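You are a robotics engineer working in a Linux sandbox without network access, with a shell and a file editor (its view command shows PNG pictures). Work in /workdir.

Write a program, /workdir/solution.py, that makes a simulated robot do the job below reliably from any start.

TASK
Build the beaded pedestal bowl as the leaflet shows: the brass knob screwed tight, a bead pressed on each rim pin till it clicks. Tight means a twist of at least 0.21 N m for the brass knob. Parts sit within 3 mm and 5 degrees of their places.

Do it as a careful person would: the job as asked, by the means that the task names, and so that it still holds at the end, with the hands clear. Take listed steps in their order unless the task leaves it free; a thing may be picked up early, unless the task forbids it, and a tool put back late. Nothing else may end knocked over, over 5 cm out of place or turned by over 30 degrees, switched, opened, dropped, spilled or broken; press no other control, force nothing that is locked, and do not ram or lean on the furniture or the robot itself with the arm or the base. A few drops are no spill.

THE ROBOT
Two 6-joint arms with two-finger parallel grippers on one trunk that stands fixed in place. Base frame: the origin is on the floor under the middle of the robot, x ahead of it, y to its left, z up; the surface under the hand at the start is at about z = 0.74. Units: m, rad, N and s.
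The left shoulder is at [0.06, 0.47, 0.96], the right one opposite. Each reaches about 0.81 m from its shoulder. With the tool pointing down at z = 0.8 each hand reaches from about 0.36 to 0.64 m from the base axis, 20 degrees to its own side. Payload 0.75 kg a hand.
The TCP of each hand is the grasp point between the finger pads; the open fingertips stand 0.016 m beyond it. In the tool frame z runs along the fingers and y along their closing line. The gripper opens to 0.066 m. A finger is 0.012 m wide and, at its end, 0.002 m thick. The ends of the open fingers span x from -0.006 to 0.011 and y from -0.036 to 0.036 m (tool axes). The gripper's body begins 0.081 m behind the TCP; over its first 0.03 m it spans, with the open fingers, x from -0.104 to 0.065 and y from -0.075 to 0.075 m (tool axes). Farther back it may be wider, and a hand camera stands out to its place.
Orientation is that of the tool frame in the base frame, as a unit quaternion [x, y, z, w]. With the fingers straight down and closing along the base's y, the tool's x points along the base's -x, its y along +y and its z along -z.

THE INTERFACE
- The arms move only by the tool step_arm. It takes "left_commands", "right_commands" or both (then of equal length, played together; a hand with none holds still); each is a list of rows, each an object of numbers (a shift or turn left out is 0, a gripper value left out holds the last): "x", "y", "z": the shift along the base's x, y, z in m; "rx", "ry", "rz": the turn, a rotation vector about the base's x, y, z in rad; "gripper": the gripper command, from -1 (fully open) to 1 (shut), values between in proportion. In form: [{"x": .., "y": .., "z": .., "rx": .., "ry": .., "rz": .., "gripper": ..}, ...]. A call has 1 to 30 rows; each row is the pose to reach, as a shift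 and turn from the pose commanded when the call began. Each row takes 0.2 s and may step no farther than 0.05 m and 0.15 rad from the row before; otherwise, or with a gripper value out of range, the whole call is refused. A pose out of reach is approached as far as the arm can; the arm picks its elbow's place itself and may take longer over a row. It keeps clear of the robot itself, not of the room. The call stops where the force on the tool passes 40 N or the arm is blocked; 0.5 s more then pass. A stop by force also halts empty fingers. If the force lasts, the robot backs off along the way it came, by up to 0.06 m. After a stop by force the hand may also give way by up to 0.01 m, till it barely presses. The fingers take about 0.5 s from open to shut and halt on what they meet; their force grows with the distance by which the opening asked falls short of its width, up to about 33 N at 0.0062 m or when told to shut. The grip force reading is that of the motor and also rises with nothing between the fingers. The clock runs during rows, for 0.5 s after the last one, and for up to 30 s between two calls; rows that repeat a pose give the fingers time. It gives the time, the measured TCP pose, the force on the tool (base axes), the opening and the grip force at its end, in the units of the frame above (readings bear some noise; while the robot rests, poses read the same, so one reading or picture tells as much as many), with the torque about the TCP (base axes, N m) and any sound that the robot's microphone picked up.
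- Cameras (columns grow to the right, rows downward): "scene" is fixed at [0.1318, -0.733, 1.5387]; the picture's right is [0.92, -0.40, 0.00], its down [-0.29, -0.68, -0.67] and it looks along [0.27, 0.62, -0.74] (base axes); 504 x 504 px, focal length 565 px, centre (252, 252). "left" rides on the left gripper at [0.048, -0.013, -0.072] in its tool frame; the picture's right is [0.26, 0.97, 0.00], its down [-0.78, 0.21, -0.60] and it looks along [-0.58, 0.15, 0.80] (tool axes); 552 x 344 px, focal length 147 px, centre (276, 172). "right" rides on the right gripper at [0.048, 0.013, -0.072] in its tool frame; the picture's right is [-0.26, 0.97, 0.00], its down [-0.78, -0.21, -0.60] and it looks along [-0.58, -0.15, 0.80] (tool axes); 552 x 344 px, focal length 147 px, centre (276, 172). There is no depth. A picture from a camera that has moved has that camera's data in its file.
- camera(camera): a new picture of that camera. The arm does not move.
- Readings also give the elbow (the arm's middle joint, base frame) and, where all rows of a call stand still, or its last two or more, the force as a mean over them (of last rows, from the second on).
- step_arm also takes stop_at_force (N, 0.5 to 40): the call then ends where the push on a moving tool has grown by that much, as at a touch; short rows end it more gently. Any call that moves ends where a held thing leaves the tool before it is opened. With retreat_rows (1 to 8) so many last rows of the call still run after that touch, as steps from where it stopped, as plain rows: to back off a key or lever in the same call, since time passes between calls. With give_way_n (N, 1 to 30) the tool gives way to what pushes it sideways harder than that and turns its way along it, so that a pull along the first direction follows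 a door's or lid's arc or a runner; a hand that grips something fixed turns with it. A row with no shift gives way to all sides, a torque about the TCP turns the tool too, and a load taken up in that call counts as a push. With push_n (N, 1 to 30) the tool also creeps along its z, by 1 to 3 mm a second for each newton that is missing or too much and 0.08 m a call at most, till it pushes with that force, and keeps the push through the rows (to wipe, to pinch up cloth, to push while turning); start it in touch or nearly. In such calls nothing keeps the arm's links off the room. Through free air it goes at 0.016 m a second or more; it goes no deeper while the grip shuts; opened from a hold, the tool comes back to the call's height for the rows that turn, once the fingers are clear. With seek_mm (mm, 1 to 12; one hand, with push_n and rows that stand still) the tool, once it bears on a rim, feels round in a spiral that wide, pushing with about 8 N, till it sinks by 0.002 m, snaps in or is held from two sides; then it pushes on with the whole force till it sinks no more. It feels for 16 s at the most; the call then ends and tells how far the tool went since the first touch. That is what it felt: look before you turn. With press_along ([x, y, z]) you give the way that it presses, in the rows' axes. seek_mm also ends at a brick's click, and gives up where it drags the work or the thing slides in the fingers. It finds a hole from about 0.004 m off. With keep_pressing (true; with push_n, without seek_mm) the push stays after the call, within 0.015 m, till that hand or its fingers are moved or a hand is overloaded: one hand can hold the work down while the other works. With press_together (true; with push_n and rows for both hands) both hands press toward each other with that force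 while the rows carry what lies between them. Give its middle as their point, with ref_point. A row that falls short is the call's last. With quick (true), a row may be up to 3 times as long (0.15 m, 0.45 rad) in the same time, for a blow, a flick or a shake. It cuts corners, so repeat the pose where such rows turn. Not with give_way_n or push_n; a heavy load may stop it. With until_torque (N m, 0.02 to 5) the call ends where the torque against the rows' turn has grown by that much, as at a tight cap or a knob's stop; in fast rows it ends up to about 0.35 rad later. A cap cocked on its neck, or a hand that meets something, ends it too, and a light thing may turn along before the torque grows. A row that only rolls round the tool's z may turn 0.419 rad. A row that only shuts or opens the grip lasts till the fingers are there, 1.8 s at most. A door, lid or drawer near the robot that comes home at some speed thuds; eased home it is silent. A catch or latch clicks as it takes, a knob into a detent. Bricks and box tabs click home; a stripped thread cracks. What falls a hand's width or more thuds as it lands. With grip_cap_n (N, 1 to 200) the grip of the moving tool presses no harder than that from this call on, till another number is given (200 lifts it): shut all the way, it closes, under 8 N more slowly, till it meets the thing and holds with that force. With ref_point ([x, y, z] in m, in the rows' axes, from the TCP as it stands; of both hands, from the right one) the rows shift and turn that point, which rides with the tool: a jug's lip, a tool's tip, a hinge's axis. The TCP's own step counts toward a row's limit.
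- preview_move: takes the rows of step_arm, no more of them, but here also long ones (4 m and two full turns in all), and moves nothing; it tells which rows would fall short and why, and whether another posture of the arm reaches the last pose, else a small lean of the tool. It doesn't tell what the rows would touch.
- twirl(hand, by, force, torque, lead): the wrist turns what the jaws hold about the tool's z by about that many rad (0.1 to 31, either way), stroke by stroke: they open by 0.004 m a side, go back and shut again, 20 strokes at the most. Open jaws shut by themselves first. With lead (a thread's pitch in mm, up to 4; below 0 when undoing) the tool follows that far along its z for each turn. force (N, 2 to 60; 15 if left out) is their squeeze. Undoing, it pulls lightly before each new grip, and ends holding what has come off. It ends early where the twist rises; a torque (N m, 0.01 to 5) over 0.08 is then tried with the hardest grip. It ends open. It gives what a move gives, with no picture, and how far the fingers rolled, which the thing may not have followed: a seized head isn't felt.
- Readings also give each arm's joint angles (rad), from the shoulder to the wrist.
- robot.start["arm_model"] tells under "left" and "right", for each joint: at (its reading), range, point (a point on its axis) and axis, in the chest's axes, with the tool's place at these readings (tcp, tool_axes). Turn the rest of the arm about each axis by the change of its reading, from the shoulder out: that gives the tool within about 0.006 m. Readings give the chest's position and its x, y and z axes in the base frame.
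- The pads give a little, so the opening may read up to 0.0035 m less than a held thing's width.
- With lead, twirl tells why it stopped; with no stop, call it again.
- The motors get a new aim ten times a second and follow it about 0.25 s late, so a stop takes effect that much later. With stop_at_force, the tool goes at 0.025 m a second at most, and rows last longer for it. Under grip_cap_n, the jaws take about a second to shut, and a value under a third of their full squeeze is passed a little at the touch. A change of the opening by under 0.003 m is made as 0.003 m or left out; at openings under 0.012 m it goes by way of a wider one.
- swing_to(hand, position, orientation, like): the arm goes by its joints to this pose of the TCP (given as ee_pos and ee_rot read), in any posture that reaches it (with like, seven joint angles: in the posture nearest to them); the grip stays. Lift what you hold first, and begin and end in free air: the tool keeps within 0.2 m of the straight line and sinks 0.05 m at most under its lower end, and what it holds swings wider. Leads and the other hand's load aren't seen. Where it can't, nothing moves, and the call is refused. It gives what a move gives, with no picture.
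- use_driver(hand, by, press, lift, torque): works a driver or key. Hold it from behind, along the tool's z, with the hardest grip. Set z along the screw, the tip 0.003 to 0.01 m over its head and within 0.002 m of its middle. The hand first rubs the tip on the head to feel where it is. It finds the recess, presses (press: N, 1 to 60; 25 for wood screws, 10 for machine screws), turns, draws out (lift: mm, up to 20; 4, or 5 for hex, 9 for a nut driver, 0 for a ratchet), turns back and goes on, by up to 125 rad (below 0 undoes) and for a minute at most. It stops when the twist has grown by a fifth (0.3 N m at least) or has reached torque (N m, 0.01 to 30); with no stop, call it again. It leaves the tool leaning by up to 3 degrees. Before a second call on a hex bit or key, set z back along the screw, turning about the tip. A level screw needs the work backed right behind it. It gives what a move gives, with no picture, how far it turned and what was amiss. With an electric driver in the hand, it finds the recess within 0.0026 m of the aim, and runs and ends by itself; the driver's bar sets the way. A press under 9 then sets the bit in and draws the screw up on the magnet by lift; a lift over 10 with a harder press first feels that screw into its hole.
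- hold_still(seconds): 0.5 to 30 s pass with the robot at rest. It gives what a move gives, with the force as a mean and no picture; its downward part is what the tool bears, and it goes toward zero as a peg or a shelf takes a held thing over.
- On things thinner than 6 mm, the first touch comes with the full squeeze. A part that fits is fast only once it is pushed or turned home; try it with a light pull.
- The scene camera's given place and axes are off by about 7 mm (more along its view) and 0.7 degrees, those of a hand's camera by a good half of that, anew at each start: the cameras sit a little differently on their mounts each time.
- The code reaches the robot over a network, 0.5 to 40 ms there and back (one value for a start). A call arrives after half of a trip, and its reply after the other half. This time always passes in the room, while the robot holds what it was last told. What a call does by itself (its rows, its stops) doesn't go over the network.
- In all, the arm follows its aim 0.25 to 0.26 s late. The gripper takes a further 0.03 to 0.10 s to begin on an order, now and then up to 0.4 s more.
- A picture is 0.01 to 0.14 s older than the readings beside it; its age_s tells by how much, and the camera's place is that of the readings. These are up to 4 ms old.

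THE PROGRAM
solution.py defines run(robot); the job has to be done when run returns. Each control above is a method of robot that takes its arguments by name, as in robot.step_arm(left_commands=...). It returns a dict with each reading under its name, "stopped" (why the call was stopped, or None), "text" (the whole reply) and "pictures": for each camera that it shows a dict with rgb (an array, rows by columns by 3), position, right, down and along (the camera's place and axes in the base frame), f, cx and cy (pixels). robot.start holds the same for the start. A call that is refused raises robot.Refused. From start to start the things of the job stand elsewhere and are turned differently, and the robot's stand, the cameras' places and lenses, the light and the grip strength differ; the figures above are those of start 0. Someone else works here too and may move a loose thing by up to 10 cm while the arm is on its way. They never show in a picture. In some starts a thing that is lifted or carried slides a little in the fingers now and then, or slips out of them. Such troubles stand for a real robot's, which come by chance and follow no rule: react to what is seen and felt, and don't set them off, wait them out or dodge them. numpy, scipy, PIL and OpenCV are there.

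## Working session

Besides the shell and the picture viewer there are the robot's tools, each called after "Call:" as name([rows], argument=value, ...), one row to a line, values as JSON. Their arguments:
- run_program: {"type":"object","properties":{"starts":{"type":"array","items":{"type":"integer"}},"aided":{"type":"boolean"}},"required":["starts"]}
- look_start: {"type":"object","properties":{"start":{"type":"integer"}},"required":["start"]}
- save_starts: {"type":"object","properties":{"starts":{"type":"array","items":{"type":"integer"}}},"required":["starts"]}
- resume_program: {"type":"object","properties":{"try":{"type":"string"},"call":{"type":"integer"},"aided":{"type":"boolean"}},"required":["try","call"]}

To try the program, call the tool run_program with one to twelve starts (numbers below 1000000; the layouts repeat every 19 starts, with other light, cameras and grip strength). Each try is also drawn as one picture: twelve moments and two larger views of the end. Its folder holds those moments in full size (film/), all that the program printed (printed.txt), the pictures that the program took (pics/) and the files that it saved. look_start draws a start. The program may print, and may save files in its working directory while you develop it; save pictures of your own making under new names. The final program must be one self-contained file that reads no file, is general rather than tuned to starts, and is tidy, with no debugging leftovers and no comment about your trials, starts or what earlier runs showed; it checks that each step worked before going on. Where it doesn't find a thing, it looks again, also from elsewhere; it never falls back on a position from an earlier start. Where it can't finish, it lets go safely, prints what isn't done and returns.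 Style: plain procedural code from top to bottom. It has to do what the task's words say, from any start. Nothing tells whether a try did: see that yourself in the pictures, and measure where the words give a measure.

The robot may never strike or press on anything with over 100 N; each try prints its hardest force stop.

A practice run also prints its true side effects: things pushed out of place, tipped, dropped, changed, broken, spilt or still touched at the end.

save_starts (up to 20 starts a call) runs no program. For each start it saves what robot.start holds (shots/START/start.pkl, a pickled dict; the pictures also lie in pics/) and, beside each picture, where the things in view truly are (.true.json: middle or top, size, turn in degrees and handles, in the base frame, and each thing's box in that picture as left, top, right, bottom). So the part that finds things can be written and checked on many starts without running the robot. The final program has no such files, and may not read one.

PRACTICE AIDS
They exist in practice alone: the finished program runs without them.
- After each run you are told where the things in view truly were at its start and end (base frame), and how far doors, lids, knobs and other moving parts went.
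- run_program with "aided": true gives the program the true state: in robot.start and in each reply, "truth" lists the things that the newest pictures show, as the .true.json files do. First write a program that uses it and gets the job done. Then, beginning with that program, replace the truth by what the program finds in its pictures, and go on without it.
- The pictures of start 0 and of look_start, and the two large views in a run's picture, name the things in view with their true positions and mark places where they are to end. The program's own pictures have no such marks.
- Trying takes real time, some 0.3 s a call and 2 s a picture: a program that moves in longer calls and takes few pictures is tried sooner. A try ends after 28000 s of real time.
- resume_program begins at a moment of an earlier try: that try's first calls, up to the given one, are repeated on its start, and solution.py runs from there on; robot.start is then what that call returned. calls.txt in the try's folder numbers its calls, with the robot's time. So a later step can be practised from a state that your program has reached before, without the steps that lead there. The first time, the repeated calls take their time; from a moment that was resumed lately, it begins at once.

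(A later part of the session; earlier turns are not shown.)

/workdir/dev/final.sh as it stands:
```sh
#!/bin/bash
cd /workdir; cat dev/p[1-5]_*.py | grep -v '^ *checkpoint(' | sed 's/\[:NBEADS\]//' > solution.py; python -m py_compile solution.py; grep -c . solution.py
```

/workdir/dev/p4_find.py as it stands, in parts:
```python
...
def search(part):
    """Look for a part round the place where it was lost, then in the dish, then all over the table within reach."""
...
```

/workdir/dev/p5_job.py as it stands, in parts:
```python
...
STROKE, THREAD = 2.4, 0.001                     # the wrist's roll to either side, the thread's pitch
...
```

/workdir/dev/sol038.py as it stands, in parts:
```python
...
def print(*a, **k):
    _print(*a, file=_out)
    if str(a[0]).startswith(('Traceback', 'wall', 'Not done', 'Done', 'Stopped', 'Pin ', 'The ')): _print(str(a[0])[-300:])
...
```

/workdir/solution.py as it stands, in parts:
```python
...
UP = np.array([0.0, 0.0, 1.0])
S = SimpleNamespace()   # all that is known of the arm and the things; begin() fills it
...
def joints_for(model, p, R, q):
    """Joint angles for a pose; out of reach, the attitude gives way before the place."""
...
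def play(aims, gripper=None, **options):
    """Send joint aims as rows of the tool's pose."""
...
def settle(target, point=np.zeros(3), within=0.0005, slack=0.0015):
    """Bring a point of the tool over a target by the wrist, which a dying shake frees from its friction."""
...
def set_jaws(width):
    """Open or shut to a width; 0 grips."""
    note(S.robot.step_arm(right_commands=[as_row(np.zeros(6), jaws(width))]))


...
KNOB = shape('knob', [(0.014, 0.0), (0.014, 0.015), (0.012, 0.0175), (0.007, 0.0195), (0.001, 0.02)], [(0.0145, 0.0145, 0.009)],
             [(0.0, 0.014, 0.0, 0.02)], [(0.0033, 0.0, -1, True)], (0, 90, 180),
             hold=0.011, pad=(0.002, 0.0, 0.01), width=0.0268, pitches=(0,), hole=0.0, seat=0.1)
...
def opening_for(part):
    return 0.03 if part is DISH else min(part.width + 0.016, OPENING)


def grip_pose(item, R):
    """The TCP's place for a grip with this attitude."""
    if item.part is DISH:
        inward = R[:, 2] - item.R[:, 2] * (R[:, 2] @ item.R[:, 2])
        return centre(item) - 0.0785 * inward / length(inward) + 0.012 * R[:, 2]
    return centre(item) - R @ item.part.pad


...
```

```bash
cd /workdir && cat dev/p3_plan.py dev/p4_find.py
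```

```text
# ---------------------------------------------------------------- planning

def lattice(x, y, z, step=0.015):
    return np.stack(np.meshgrid(*(np.linspace(a, b, int((b - a) / step) + 2) for a, b in (x, y, z))), -1).reshape(-1, 3)


# Points on the hand's body (rail, camera, motor, wrist) and on one jaw, in the tool's frame.
HAND = np.concatenate([lattice((-0.022, 0.022), (-0.075, 0.075), (-0.107, -0.081)),
                       lattice((0.03, 0.065), (-0.005, 0.035), (-0.1, -0.068)),
                       lattice((-0.13, -0.04), (-0.038, 0.038), (-0.152, -0.103)),
                       lattice((-0.04, 0.04), (-0.04, 0.04), (-0.24, -0.107), 0.025)])
JAW = np.concatenate([lattice((x - half, x + half), (0.0, thick), (z, z))[::2] for z, x, half, thick in (
    (0.016, 0.003, 0.0055, 0.003), (0.008, 0.003, 0.007, 0.005), (0.0, 0.002, 0.009, 0.009), (-0.01, 0.001, 0.012, 0.013),
    (-0.02, 0.0, 0.015, 0.018), (-0.035, 0.0, 0.021, 0.025), (-0.052, 0.0, 0.027, 0.031), (-0.066, 0.0, 0.025, 0.031))])
FENCE = np.array([(-0.36, -0.5, 0.005), (0.3, 0.45, 1.0)])   # the hand stays in this box over the mat
LIFT = 0.025                                    # a thing is lifted straight up so far
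TURNING_PITCHES = np.radians(np.arange(-45, 46, 6))


def thing(part, p, R=np.eye(3), strayed=False):
    S.things.append(SimpleNamespace(part=part, p=p, R=R, strayed=strayed, placed=False))
    return S.things[-1]


def centre(item):
    """The point of its axis where a thing is gripped."""
    return item.p + item.part.hold * item.R[:, 2]


def tilt(up):
    """How far a part is from upright, by its axis' upward share."""
    return np.arccos(np.clip(up, -1, 1))


def room_at(points, but=()):
    """How far each point is from the nearest thing."""
    tubes = [(*(centre(t) + (low - t.part.hold) * UP), high - low, inner or -1.0, outer)
             for t in S.things if not any(t is b for b in but) for inner, outer, low, high in t.part.solids]
    if not tubes:
        return np.ones(len(points))
    x, y, z, height, inner, outer = np.array(tubes).T
    px, py, pz = points.T[..., None]
    off = np.hypot(px - x, py - y)
    return np.maximum(np.maximum(off - outer, inner - off), np.maximum(pz - z - height, z - pz)).min(1)


def clearance(poses, width, but=()):
    """The least distance of the hand from the things on the table, and of its body from the fence, over some poses."""
    hand = np.concatenate([HAND] + [(JAW + [0, width / 2, 0]) * [1, side, 1] for side in (-1, 1)])
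    body = np.concatenate([p + HAND @ R.T for p, R in poses])
    return min((body - FENCE[0]).min(), (FENCE[1] - body).min(), *(room_at(p + hand @ R.T, but).min() for p, R in poses))


def strain(p, R):
    """How awkward a pose is for the arm: 0 at ease, 1 and more out of reach."""
    toward = heading(p - WRIST * R[:, 2])
    q = joints_for(true_tool, p, R, np.array([toward, 0.3, 1.5, 0.0, 1.2, wrap(toward - lean_and_yaw(R)[1])]))
    if length(gap(p, R, *true_tool(q)[:2])) > 0.001:
        return 2.0
    tcp, axes, _ = nominal_tool(q)
    wrist, (ahead, _, high) = tcp - WRIST * axes[:, 2], (tcp + HAND @ axes.T).T
    near_trunk = max((0.28 - tcp[0]) / 0.06, (0.29 - length(wrist[:2])) / 0.04, (0.16 - ahead[high < 0.99].min(initial=1.0)) / 0.01)
    return max(0.0, near_trunk, (-0.15 - q[1]) / 0.15, (q[1] - 0.9) / 0.27, (1.0 - q[2]) / 0.65, (q[2] - 2.3) / 0.3,
               np.interp(abs(q[3]), (0.5, 1.2, 2.0), (0.0, 0.875, 1.0)), (0.7 - q[4]) / 0.45, (q[4] - 1.8) / 0.3,
               (abs(wrap(q[5])) - 2.6) / 0.35)


def backed(p, R, z):
    """The pose drawn back along the fingers, by 0.15 m at most, and on straight up to a height."""
    back = np.clip((p[2] - z) / R[2, 2], 0.0, 0.15)
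    return at_height(p - back * R[:, 2], max(z, p[2])), R


def way_in(p, R):
    """Poses on the way between a pose and the height of travel."""
    return [backed(p, R, z) for z in np.arange(p[2], max(p[2], 0.2) + 0.01, 0.02)]


def cheapest(choices, width, but=(), least_room=0.002):
    """Of (cost, p, R), the pose that is best by its cost, the arm's ease and the room round the hand; or None."""
    best, least = None, np.inf
    for cost, p, R in sorted(choices, key=lambda choice: choice[0]):
        if cost > least:
            break
        effort = strain(p, R)
        if effort < 1 and cost + effort < least and all(strain(*pose) < 1.5 for pose in way_in(p, R)[::-3]):
            room = clearance(way_in(p, R) + way_in(p + LIFT * UP, R), width, but)
            cost += effort + 60 * max(0.015 - room, 0.0) + 1500 * max(0.002 - room, 0.0)
            if room > least_room and cost < least:
                best, least = (p, R), cost
    return best


def safe_height():
    """Where the TCP passes over everything, with what it holds."""
    top = max([ROD_TOP] + [t.p[2] + t.part.solids[-1][3] for t in S.things if t is not S.carried])
    return top + 0.02 + (max(S.p[2] - held()[0][2], 0.025) if S.carried else 0.016)


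def travel(p, R, opening=None):
    """Draw back, cross above everything and come in along the fingers. The jaws change only once the hand is clear."""
    z = safe_height()
    for _ in range(2):
        if S.p[2] < z - 0.01:
            move(*[backed(S.p, S.R, height) for height in np.linspace(S.p[2], z, 1 + int((z - S.p[2]) / 0.055 + 1))[1:]])
    if not S.exact:
        swing(S.p + 0.01 * UP, S.R)
    down = [backed(p, R, height) for height in np.linspace(z, p[2], int(max(z - p[2], 0.0) / 0.055) + 2)]
    move(*down, gripper=None if opening is None else jaws(opening))


def held():
    """The pose of what the hand holds."""
    return S.p + S.R @ S.held[0], S.R @ S.held[1]


def tool_for(p, R, height=0.0):
    """The tool's pose, near the attitude R, that sets the held part upright with that height of its axis at p."""
    R = turn(least_turn(R @ S.held[1][:, 2], UP)) @ R
    return p - height * UP - R @ S.held[0], R


def opening_for(part):
    return 0.03 if part is DISH else min(part.width + 0.016, OPENING)


def grip_pose(item, R):
    """The TCP's place for a grip with this attitude."""
    if item.part is DISH:
        inward = R[:, 2] - item.R[:, 2] * (R[:, 2] @ item.R[:, 2])
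        return centre(item) - 0.0785 * inward / length(inward) + 0.012 * R[:, 2]
    return centre(item) - R @ item.part.pad


def working_grips(item):
    """Attitudes, with their costs, from which the part can go straight on. The dish is taken by its wall, between two pins."""
    part, toward = item.part, heading(item.p)
    if tilt(item.R[2, 2]) > 0.4:
        return []
    if part is DISH:
        choices = [(abs(wrap(side - toward)) + 0.2 * (hand < 0) + 8 * (lean - 0.576),
                    attitude(side - hand * np.pi / 2, 0.0, hand * lean))
                   for side in PIN_ANGLES + np.pi / 12 + yaw_of(item.R) for hand in (1, -1) for lean in (0.576, 0.72, 0.86)]
    else:
        liked = {'bead': -2.4, 'knob': 2.4}.get(part.name, 0.0)
        choices = [(0.2 * abs(off - liked) + 0.6 * rank, attitude(toward + off, np.radians(pitch)))
                   for rank, pitch in enumerate(part.pitches) for off in np.radians(np.arange(-165, 166, 15))]
    if part in (FOOT, COLLAR, DISH):
        choices = [(cost, R) for cost, R in choices
                   if strain(grip_pose(item, R) - item.p + at_height(S.plinth.p, ROD_TOP + 0.01), R) < 0.9]
    return [(cost, turn(least_turn(UP, item.R[:, 2])) @ R) for cost, R in choices]


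def turning_grips(item):
    """Attitudes for moving a small part to a free spot; each costs by how far from upright the part would be there."""
    axis, ups = item.R[:, 2], np.array([attitude(0.0, pitch)[2] for pitch in TURNING_PITCHES])
    choices = [(pitch, attitude(np.arctan2(axis[1], axis[0]) + yaw, pitch))
               for yaw in np.arange(24) * np.pi / 12 for pitch in TURNING_PITCHES]
    return [(4 * tilt(ups @ R.T @ axis).min() + 0.5 * abs(pitch), R) for pitch, R in choices
            if item.part is BEAD or item.part in (KNOB, COLLAR) and abs(R[:, 1] @ axis) < 0.15]


def plan_grip(item, grips, least_room):
    """The best of these attitudes that is within reach and clear of the other things, or None."""
    but = [item] + [t for t in S.things if t.part is RACK and centre(item)[2] > 1.7 * RACK.height]
    best = cheapest([(cost, grip_pose(item, R), R) for cost, R in grips], opening_for(item.part), but, least_room)


def free_spots(item):
    """A few places on the mat, well apart, with room for a thing."""
    spots, out = lattice((-0.11, 0.12), (-0.3, 0.3), (0.005, 0.005), 0.02)[::2], []
    room = np.min([room_at(spots + z * UP, [item]) for z in (0.0, 0.15)]
                  + [MAT_HALF[0] + 0.03 - abs(spots[:, 0])], 0) - item.part.radius
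    for i in np.argsort(0.05 * np.linalg.norm(spots - [0.0, -0.1, 0.0], axis=1) - np.minimum(room, 0.05)):
        if room[i] > 0.015 and all(length(spots[i] - other) > 0.1 for other in out):
            out.append(spots[i])
    return out[:4]


def plan_rest():
    """A pose that puts the load down on a free spot, as near upright as the hand can bring it; or None."""
    part, spots, choices = S.carried.part, free_spots(S.carried), []
    for R in (turn(yaw * UP) @ S.R @ turn([0, by, 0])
              for yaw in np.arange(12) * np.pi / 6 for by in np.radians(np.arange(-90, 91, 6))):
        body = (S.held[0] + (part.bulk if part is DISH else part.skin) @ S.held[1].T) @ R.T
        if R[2, 2] < -0.65:
            choices += [(4 * tilt((R @ S.held[1])[2, 2]), at_height(spot - body.mean(0), -body[:, 2].min()), R) for spot in spots]
    return cheapest(choices, opening_for(part), [S.carried])


# ---------------------------------------------------------------- finding

def convincing(fit, least=0.6):
    return fit.outline > least and not np.fmax(fit.ring, fit.pins) < 0.5 and fit.count >= 10 and abs(fit.swell) < 1.1 * fit.outline


def best_fit(fits):
    return max(fits, key=lambda fit: fit.count)


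def yaw_of(R):
    return float(np.arctan2(R[1, 0], R[0, 0]))


def loose(part):
    return [t for t in S.things if t.part is part and not t.placed]


def forget(item):
    """A thing is not where it was thought to be; the search for it will begin there."""
    S.things = [t for t in S.things if t is not item]
    S.lost = item


def other_way_up(bead):
    """A bead has a top, but looks the same either way up: from now on take its other end for the top."""
    bead.p, bead.R, bead.placed = bead.p + BEAD.height * bead.R[:, 2], bead.R * [1, -1, -1], False


def take_stock(views):
    """Find the parts as they are laid out: standing on the mat, the beads in rows on their racks."""
    for part in (PLINTH, FOOT, COLLAR, DISH, KNOB, BEAD):
        lift, most = (RACK.height, 12) if part is BEAD else (0.0, 1)
        turns = np.arange(-2, 2) * np.pi / 24 if part is DISH else [0.0]
        spread = [0.004, 0.004, 0.002, 1e-4, 1e-4, 0.05 if part is DISH else 1e-4]
        fits = [best_fit(fit_part(views, part, p, turn(a * UP), spread) for a in turns)
                for p, score in likely_places(views, part, (0.0, 0.0), MAT_HALF + 0.05, lift, most + 3) if score > 0.25]
        for fit in sorted(filter(convincing, fits), key=lambda fit: -fit.outline):
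            if len(loose(part)) < most and all(length((fit.p - t.p)[:2]) > 0.8 * (part.radius + t.part.radius) for t in S.things):
                thing(part, at_height(fit.p, ground(fit.p) + lift), fit.R)
    pegs = [at_height(t.p, 0.0) for t in loose(BEAD)]
    for p in pegs if len(pegs) > 1 else []:
        along = sorted((other - p for other in pegs), key=length)[1]
        for share in (-0.4, -0.13, 0.13, 0.4):
            thing(RACK, p + share * along)


def confirm(item, view):
    """Is the thing where it is thought to be? A loose thing's place is brought up to date."""
    fit = fit_part([view], item.part, item.p, item.R, [0.003, 0.003, 0.0002, 1e-4, 1e-4, 0.02 if item.part is DISH else 1e-4])
    if item.placed or item.R[2, 2] < 0.9:
        fit.ring = np.nan
    there = convincing(fit, 0.55) and not (item.placed and length(fit.p - item.p) > 0.004)
    if there and not item.placed:
        item.p, item.R = at_height(fit.p, item.p[2]), fit.R
    return there


def views_round(p, distance):
    """Pictures of a place from up to three sides, the fingers about so far from it."""
    taken = []
    for _ in range(3):
        choices = []
        for yaw in heading(p) + np.arange(-5, 6) * np.pi / 6:
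            alike = max([np.cos(2 * (yaw - other)) for other in taken], default=0.0)
            for pitch, more in ((0.3, 0.0), (0.3, 0.06), (0.0, 0.06), (0.6, 0.06), (0.1, 0.13), (0.6, 0.13)):
                R = attitude(yaw, pitch)
                tcp = p - (distance + more) * R[:, 2]
                if room_at(np.linspace(p + 0.012 * UP, camera_on(tcp, R)[0], 25)[3:]).min() > 0:
                    choices.append((1.5 * max(alike + 0.5, 0.0) + 10 * more + abs(pitch - 0.3), tcp, R))
        pose = cheapest(choices, OPENING, least_room=0.012)
        if pose is None:
            return
        taken.append(lean_and_yaw(pose[1])[1])
        travel(*pose, OPENING)
        yield look(learn=True)


def fit_any_way(views, part, p):
    """Fit a part near a place on the ground, whichever way it lies there; None where it is not there."""
    fits = []
    for lean in np.radians(part.tilts):
        sides = np.arange(-2, 2) * np.pi / 24 if part is DISH else np.arange(12 if np.sin(lean) > 0.1 else 1) * np.pi / 6
        for R in (turn(side * UP) @ turn([0, lean, 0]) for side in sides):
            start = at_height(p - part.hold * R[:, 2], p[2] - (part.bulk if part is DISH else part.skin).dot(R[2]).min())
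            fits += [fit_part(views, part, start + rise * UP, R, [0.004, 0.004, 0.003, 0.1, 0.1, 0.2])
                     for rise in (0.0, -0.005, 0.005)]
    return max((fit for fit in fits if convincing(fit, 0.7)), default=None,
               key=lambda fit: fit.outline + 0.2 * np.nan_to_num([fit.ring, fit.pins], nan=0.5).sum())


def is_free(part, p):
    """Could the part stand here without being inside a known thing?"""
    return room_at(p[None] + min(part.hold, 0.012) * UP, [S.dish])[0] > 0.3 * part.radius


def places_round(part, spot):
    """Where the part may be, the likeliest first, by pictures of a spot on the ground or in the dish."""
    if spot[2] > 0:
        views, half, lifts = list(views_round(spot, 0.06)), 0.05, [spot[2]]
    else:
        cover = [(DISH, S.dish.p, S.dish.R)] if S.dish else []
        views, half, lifts = [without(view, cover) for view in views_round(spot, 0.14)], 0.16, [0.0, RACK.height][:1 + (part is BEAD)]
    places = [found for lift in lifts for found in likely_places(views, part, spot[:2], (half, half), lift, 25)]
    return [p for p, score in sorted(places, key=lambda found: -found[1]) if score > 0.36 and is_free(part, p)]


def search(part):
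    """Look for a part round the place where it was lost, then in the dish, then all over the table within reach."""
    near, axis = (at_height(S.lost.p, 0.0), S.lost.R[:, 2]) if S.lost else (np.zeros(3), UP)
    S.lost = None
    spots = sorted(lattice((-0.07, 0.09), (-0.3, 0.26), (0.0, 0.0), 0.3)[::2], key=lambda spot: length(spot - near))
    bowls = [t.p + DISH_FLOOR * UP for t in S.things if t.part is DISH and part is not FOOT and part is not PLINTH]
    tried = []
    for spot in [near] + bowls + spots:
        for p in [p for p in places_round(part, spot) if all(length(p - other) > 0.01 for other in tried)][:2]:
            tried.append(p)
            views = list(views_round(p + part.hold * UP, 0.03 + part.radius))
            fit = fit_any_way(views, part, p) if views else None
            if fit and is_free(part, fit.p + part.hold * (fit.R[:, 2] - UP)):
                item = thing(part, fit.p, fit.R, strayed=True)
                if tilt(fit.R[2, 2]) < 0.05 and abs(fit.p[2] - ground(fit.p)) < 0.002:   # it stands flat
                    item.p, item.R = at_height(centre(item), ground(fit.p)), turn(yaw_of(fit.R) * UP)
                if part is BEAD and fit.R[:, 2] @ axis < 0:
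                    other_way_up(item)
                return


def find(part):
    """A loose part of this kind: one that has strayed, else the one farthest from the plinth."""
    if S.lost or not loose(part):
        search(part)
    if not loose(part):
        raise Trouble('the %s was not found' % part.name)
    return max(loose(part), key=lambda t: (t.strayed, S.plinth and length(t.p - S.plinth.p)))


def see_held(view):
    """Measure how the part sits in the hand; it may have slid or tipped."""
    part, (p, R) = S.carried.part, held()
    if part.radius < 0.03:   # it is seen whole between the fingers
        view = SimpleNamespace(**{**vars(view), 'clear': np.ones_like(view.clear)})
    if part is DISH:
        for tips in ([(x, y, 0.0) for x in (0.0, -0.04, 0.04, -0.11, 0.11) for y in (0.0, -0.05, 0.05)],
                     [(0.0, 0.0, z) for z in (0.0, -0.025, 0.025, -0.05, 0.05)]):
            fits = [fit_part([view], part, S.p + T @ (p - S.p) + slid * S.R[:, 2], T @ R, [0.003] * 3 + [0.05] * 3)
                    for slid in (0.0, -0.006, 0.006) for T in (turn(S.R @ tip) for tip in tips)]
            fit = max(fits, key=lambda fit: fit.count + 25 * np.nan_to_num(fit.pins) + 4 * pin_ends(view, fit))
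            p, R = fit.p, fit.R
    else:
        lean = [0.01 if part is KNOB else 0.04] * 2 + [1e-4]
        fit = fit_part([view], part, p, R, [0.0015, 0.0005, 0.0012] + lean, S.R)
        if length(fit.p - p) > 0.0008 or not convincing(fit, 0.8):
            tips = [turn(a * S.R[:, 1]) for a in ((0.0, -0.3, 0.3) if part is BEAD else (0.0,))]
            fits = [fit_part([view], part, p + part.hold * (R - T @ R)[:, 2] - down * UP, T @ R, [0.002, 0.0005, 0.003] + lean, S.R)
                    for down in (0.0, 0.003, 0.006, 0.01) for T in tips]
            fit = max([fit] + fits, key=lambda fit: fit.count - 15 * abs(fit.swell - 0.08))
    if fit.outline > 0.5 and fit.count >= 15 and abs(fit.swell) < 0.7:
        S.held = S.R.T @ (fit.p - S.p), S.R.T @ fit.R


def marker():
    """The part by which the bowl's place is measured."""
    return S.dish or S.plinth


def shift_stack(p, R):
    marker().p, marker().R = p, R
    for t in S.things:
        if t.placed:
            t.p = at_height(p, t.p[2])
    for k, bead in S.beads.items():
        bead.p = pin_points(S.dish.p, S.dish.R, BEAD_SEAT)[k]


def past_load(view):
    """The view without what the hand holds and what stands on the marker."""
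    p, R = view.tool
    load = [(S.carried.part, p + R @ S.held[0], R @ S.held[1])] if S.carried else []
    return without(view, load + [(t.part, t.p, t.R) for t in S.things if t.placed and t.part is not BEAD and t.p[2] > marker().p[2]])


def see_stack(view):
    """Measure where the bowl stands. False where the view does not show it there."""
    part, p, R, view = marker().part, marker().p, marker().R, past_load(view)
    if part is DISH:
        fits = (fit_part([view], part, p, turn(np.radians(a) * UP) @ R, [0.003, 0.003, 0.0005, 0.003, 0.003, 0.03], beads=S.beads)
                for a in (0, 3, -3, 6, -6, 9, -9, 12, -12))
        fit = next((fit for fit in fits if fit.pins > 0.6 and not fit.outline < 0.5 and fit.count >= 30), None)
    else:
        fit = fit_part([view], part, p, R, [0.003, 0.003, 0.0001, 1e-4, 1e-4, 1e-4])
        fit = fit if fit.outline > 0.6 and fit.count >= 20 else None
    if fit and (part is DISH or length(fit.p - p) > 0.001):
        shift_stack(at_height(fit.p, part.seat), turn(yaw_of(fit.R) * UP))
    return fit is not None


def vantages(R):
    """Places over the table from which the camera sees the bowl past the fingers and their load, the best first."""
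    rim, out = marker().p + marker().part.skin @ marker().R.T, []
    for x, y in np.mgrid[-0.16:0.17:0.04, -0.16:0.17:0.04].reshape(2, -1).T:
        p = at_height(marker().p + [x, y, 0.0], safe_height())
        view = past_load(prepare(view_from(p, R, S.lens.rgb)))
        seen = sample(view.clear, project(view, rim)[None]).mean()
        effort = strain(p, R) if seen > 0.2 else 1.0
        if effort < 0.9:
            out.append((effort - 2 * seen + 4 * np.hypot(x, y) + length(p - S.p), p))
    return [p for _, p in sorted(out, key=lambda choice: choice[0])]


def check_stack(R):
    """Make sure of the bowl's place before a part is brought to it; if it has been moved, find it in the same pictures."""
    views = []
    for attempt in range(6):
        side = turn((0.0, 0.0, 0.0, 0.6, -0.6, 1.2)[attempt] * UP) @ R
        for p in vantages(side)[attempt % 3 * 2:][:1]:
            travel(p, side)
            view = look(learn=S.carried.part is BEAD)
            see_held(view)
            views.append(past_load(view))
            if see_stack(view):
                return
            p0, R0 = marker().p, marker().R
            for place, _ in likely_places(views[-3:], marker().part, p0[:2], (0.12, 0.12), p0[2], 2):
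                shift_stack(place, R0)
                if see_stack(view):
                    return
            shift_stack(p0, R0)
    raise Trouble('the bowl is not where it was')
```

```bash
cd /workdir && python - <<'E'
import glob,re
import numpy as np
lows=[];T=[]
for f in sorted(glob.glob('runs/0(38|41|43)_start*/trace.txt'.replace('(38|41|43)','[34][813]'))):
    if not re.search(r'runs/0(38|41|43)',f): continue
    L=open(f).read().split('\n')
    ins=False; row=[]
    for l in L:
        if l.startswith('stroke'): ins=True
        if l.startswith('CHECKPOINT knob'): ins=False
        if ins and l.startswith('settle'):
            m=re.search(r'miss \[([^\]]*)\]',l); v=list(map(float,m.group(1).split())); lows.append(v)
        if ins and l.startswith('tighten'):
            m=re.search(r'tcp \[([^\]]*)\]',l); v=list(map(float,m.group(1).split()))
            row.append((l.split()[1],v[2], len(l.split('[')[1].split(','))))
    print(f,row)
lows=np.array(lows); print(len(lows), np.percentile(lows[:,2],[0,1,5,50,95,99,100]), (lows[:,2]<-2).sum())
E
```

```text
runs/038_start18/trace.txt [('0.38', 121.9, 6)]
runs/038_start19/trace.txt [('0.35', 121.8, 8)]
runs/038_start20/trace.txt [('0.33', 119.4, 14)]
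runs/038_start21/trace.txt [('0.33', 120.5, 9)]
runs/038_start22/trace.txt [('0.33', 119.6, 10)]
runs/038_start23/trace.txt [('0.34', 120.6, 9)]
runs/038_start24/trace.txt [('0.33', 118.7, 14)]
runs/038_start25/trace.txt [('0.32', 120.0, 14)]
runs/038_start26/trace.txt [('0.33', 118.2, 10)]
runs/038_start27/trace.txt [('0.32', 119.8, 14)]
runs/038_start28/trace.txt [('0.34', 119.7, 14)]
runs/038_start29/trace.txt [('0.36', 118.2, 14)]
runs/041_start100/trace.txt [('0.26', 120.0, 14), ('0.29', 118.9, 14)]
runs/041_start101/trace.txt [('0.32', 120.4, 11)]
runs/041_start102/trace.txt [('0.31', 118.8, 14)]
runs/041_start103/trace.txt [('0.37', 121.7, 5)]
runs/041_start104/trace.txt [('0.33', 121.4, 7)]
runs/041_start105/trace.txt [('0.34', 119.9, 8)]
runs/041_start106/trace.txt [('0.39', 120.9, 14)]
runs/041_start107/trace.txt [('0.40', 119.4, 8)]
runs/041_start108/trace.txt [('0.33', 118.5, 12)]
runs/041_start109/trace.txt [('0.36', 121.7, 8)]
runs/041_start110/trace.txt [('0.38', 118.9, 9)]
runs/041_start111/trace.txt [('0.35', 120.6, 9)]
runs/043_start100/trace.txt [('0.25', 120.2, 14), ('0.30', 117.6, 14)]
runs/043_start101/trace.txt [('0.37', 120.1, 9)]
runs/043_start205/trace.txt [('0.37', 120.6, 8)]
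runs/043_start209/trace.txt [('0.33', 117.9, 14)]
runs/043_start210/trace.txt [('0.39', 120.8, 9)]
runs/043_start300/trace.txt [('0.38', 120.0, 9)]
runs/043_start301/trace.txt [('0.34', 121.0, 8)]
runs/043_start302/trace.txt [('0.35', 119.5, 11)]
runs/043_start303/trace.txt [('0.36', 119.9, 10)]
runs/043_start304/trace.txt [('0.27', 119.1, 14), ('0.39', 116.6, 14)]
275 [-4.1  -1.93 -0.9   0.    0.93  1.13  5.1 ] 3
```

```bash
cd /workdir && mkdir -p dev/bak043 && cp dev/p[1-5]_*.py dev/bak043/ && python - <<'E'
f='dev/p5_job.py'; s=open(f).read()
old='''    for _ in range(3):
        set_jaws(opening_for(KNOB))
        play([joints_for(true_tool, S.p + 0.006 * UP, S.R, S.q) + S.sag])
        play([np.r_[S.aim[:5], -STROKE]])
        settle(grip_pose(item, R) + 0.001 * UP, slack=0.001)
        set_jaws(0.0)
        if abs(S.width - KNOB.width) < 0.003:
            return
'''
new='''    target = grip_pose(item, R) + 0.001 * UP
    for _ in range(6):
        set_jaws(opening_for(KNOB))
        play([joints_for(true_tool, S.p + 0.006 * UP, S.R, S.q) + S.sag])
        play([np.r_[S.aim[:5], -STROKE]])
        settle(target, slack=0.001)
        if S.p[2] > target[2] - 0.002:
            set_jaws(0.0)
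        if abs(S.width - KNOB.width) < 0.003:
            return
'''
assert s.count(old)==1
open(f,'w').write(s.replace(old,new))
E
dev/final.sh; grep -n "checkpoint\|NBEADS\|open(\|pickle\|truth" solution.py; python -m pyflakes solution.py 2>&1 | head; tail -32 solution.py
```

```text
1252
python3.13: No module named pyflakes
    for k in 2 * PIN_ORDER:
        name = 'bead %d' % (k + 1)
        if name in undone:
            try:
                fit_bead(k)
                undone.remove(name)
            except Trouble as trouble:
                print('Pin %d: %s.' % (k + 1, trouble))
                withdraw()


def run(robot):
    undone = ['foot', 'collar', 'dish', 'knob'] + ['bead %d' % (k + 1) for k in range(12)]
    begin(robot)
    try:
        park_left_arm()
        find_mat()
        take_stock(survey())
        for part in (PLINTH, DISH, FOOT):   # the tall parts must be known before the hand goes down among them
            find(part)
        S.plinth = find(PLINTH)
        S.plinth.placed = True
        for part in (FOOT, COLLAR, DISH):
            stack(part)
            undone.remove(part.name)
        screw_down()
        undone.remove('knob')
        fit_beads(undone)
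    except (Trouble, robot.Refused) as trouble:
        print('Stopped: %s.' % trouble)
    withdraw()
    print('Not done: ' + ', '.join(undone) if undone else 'Done.')
```

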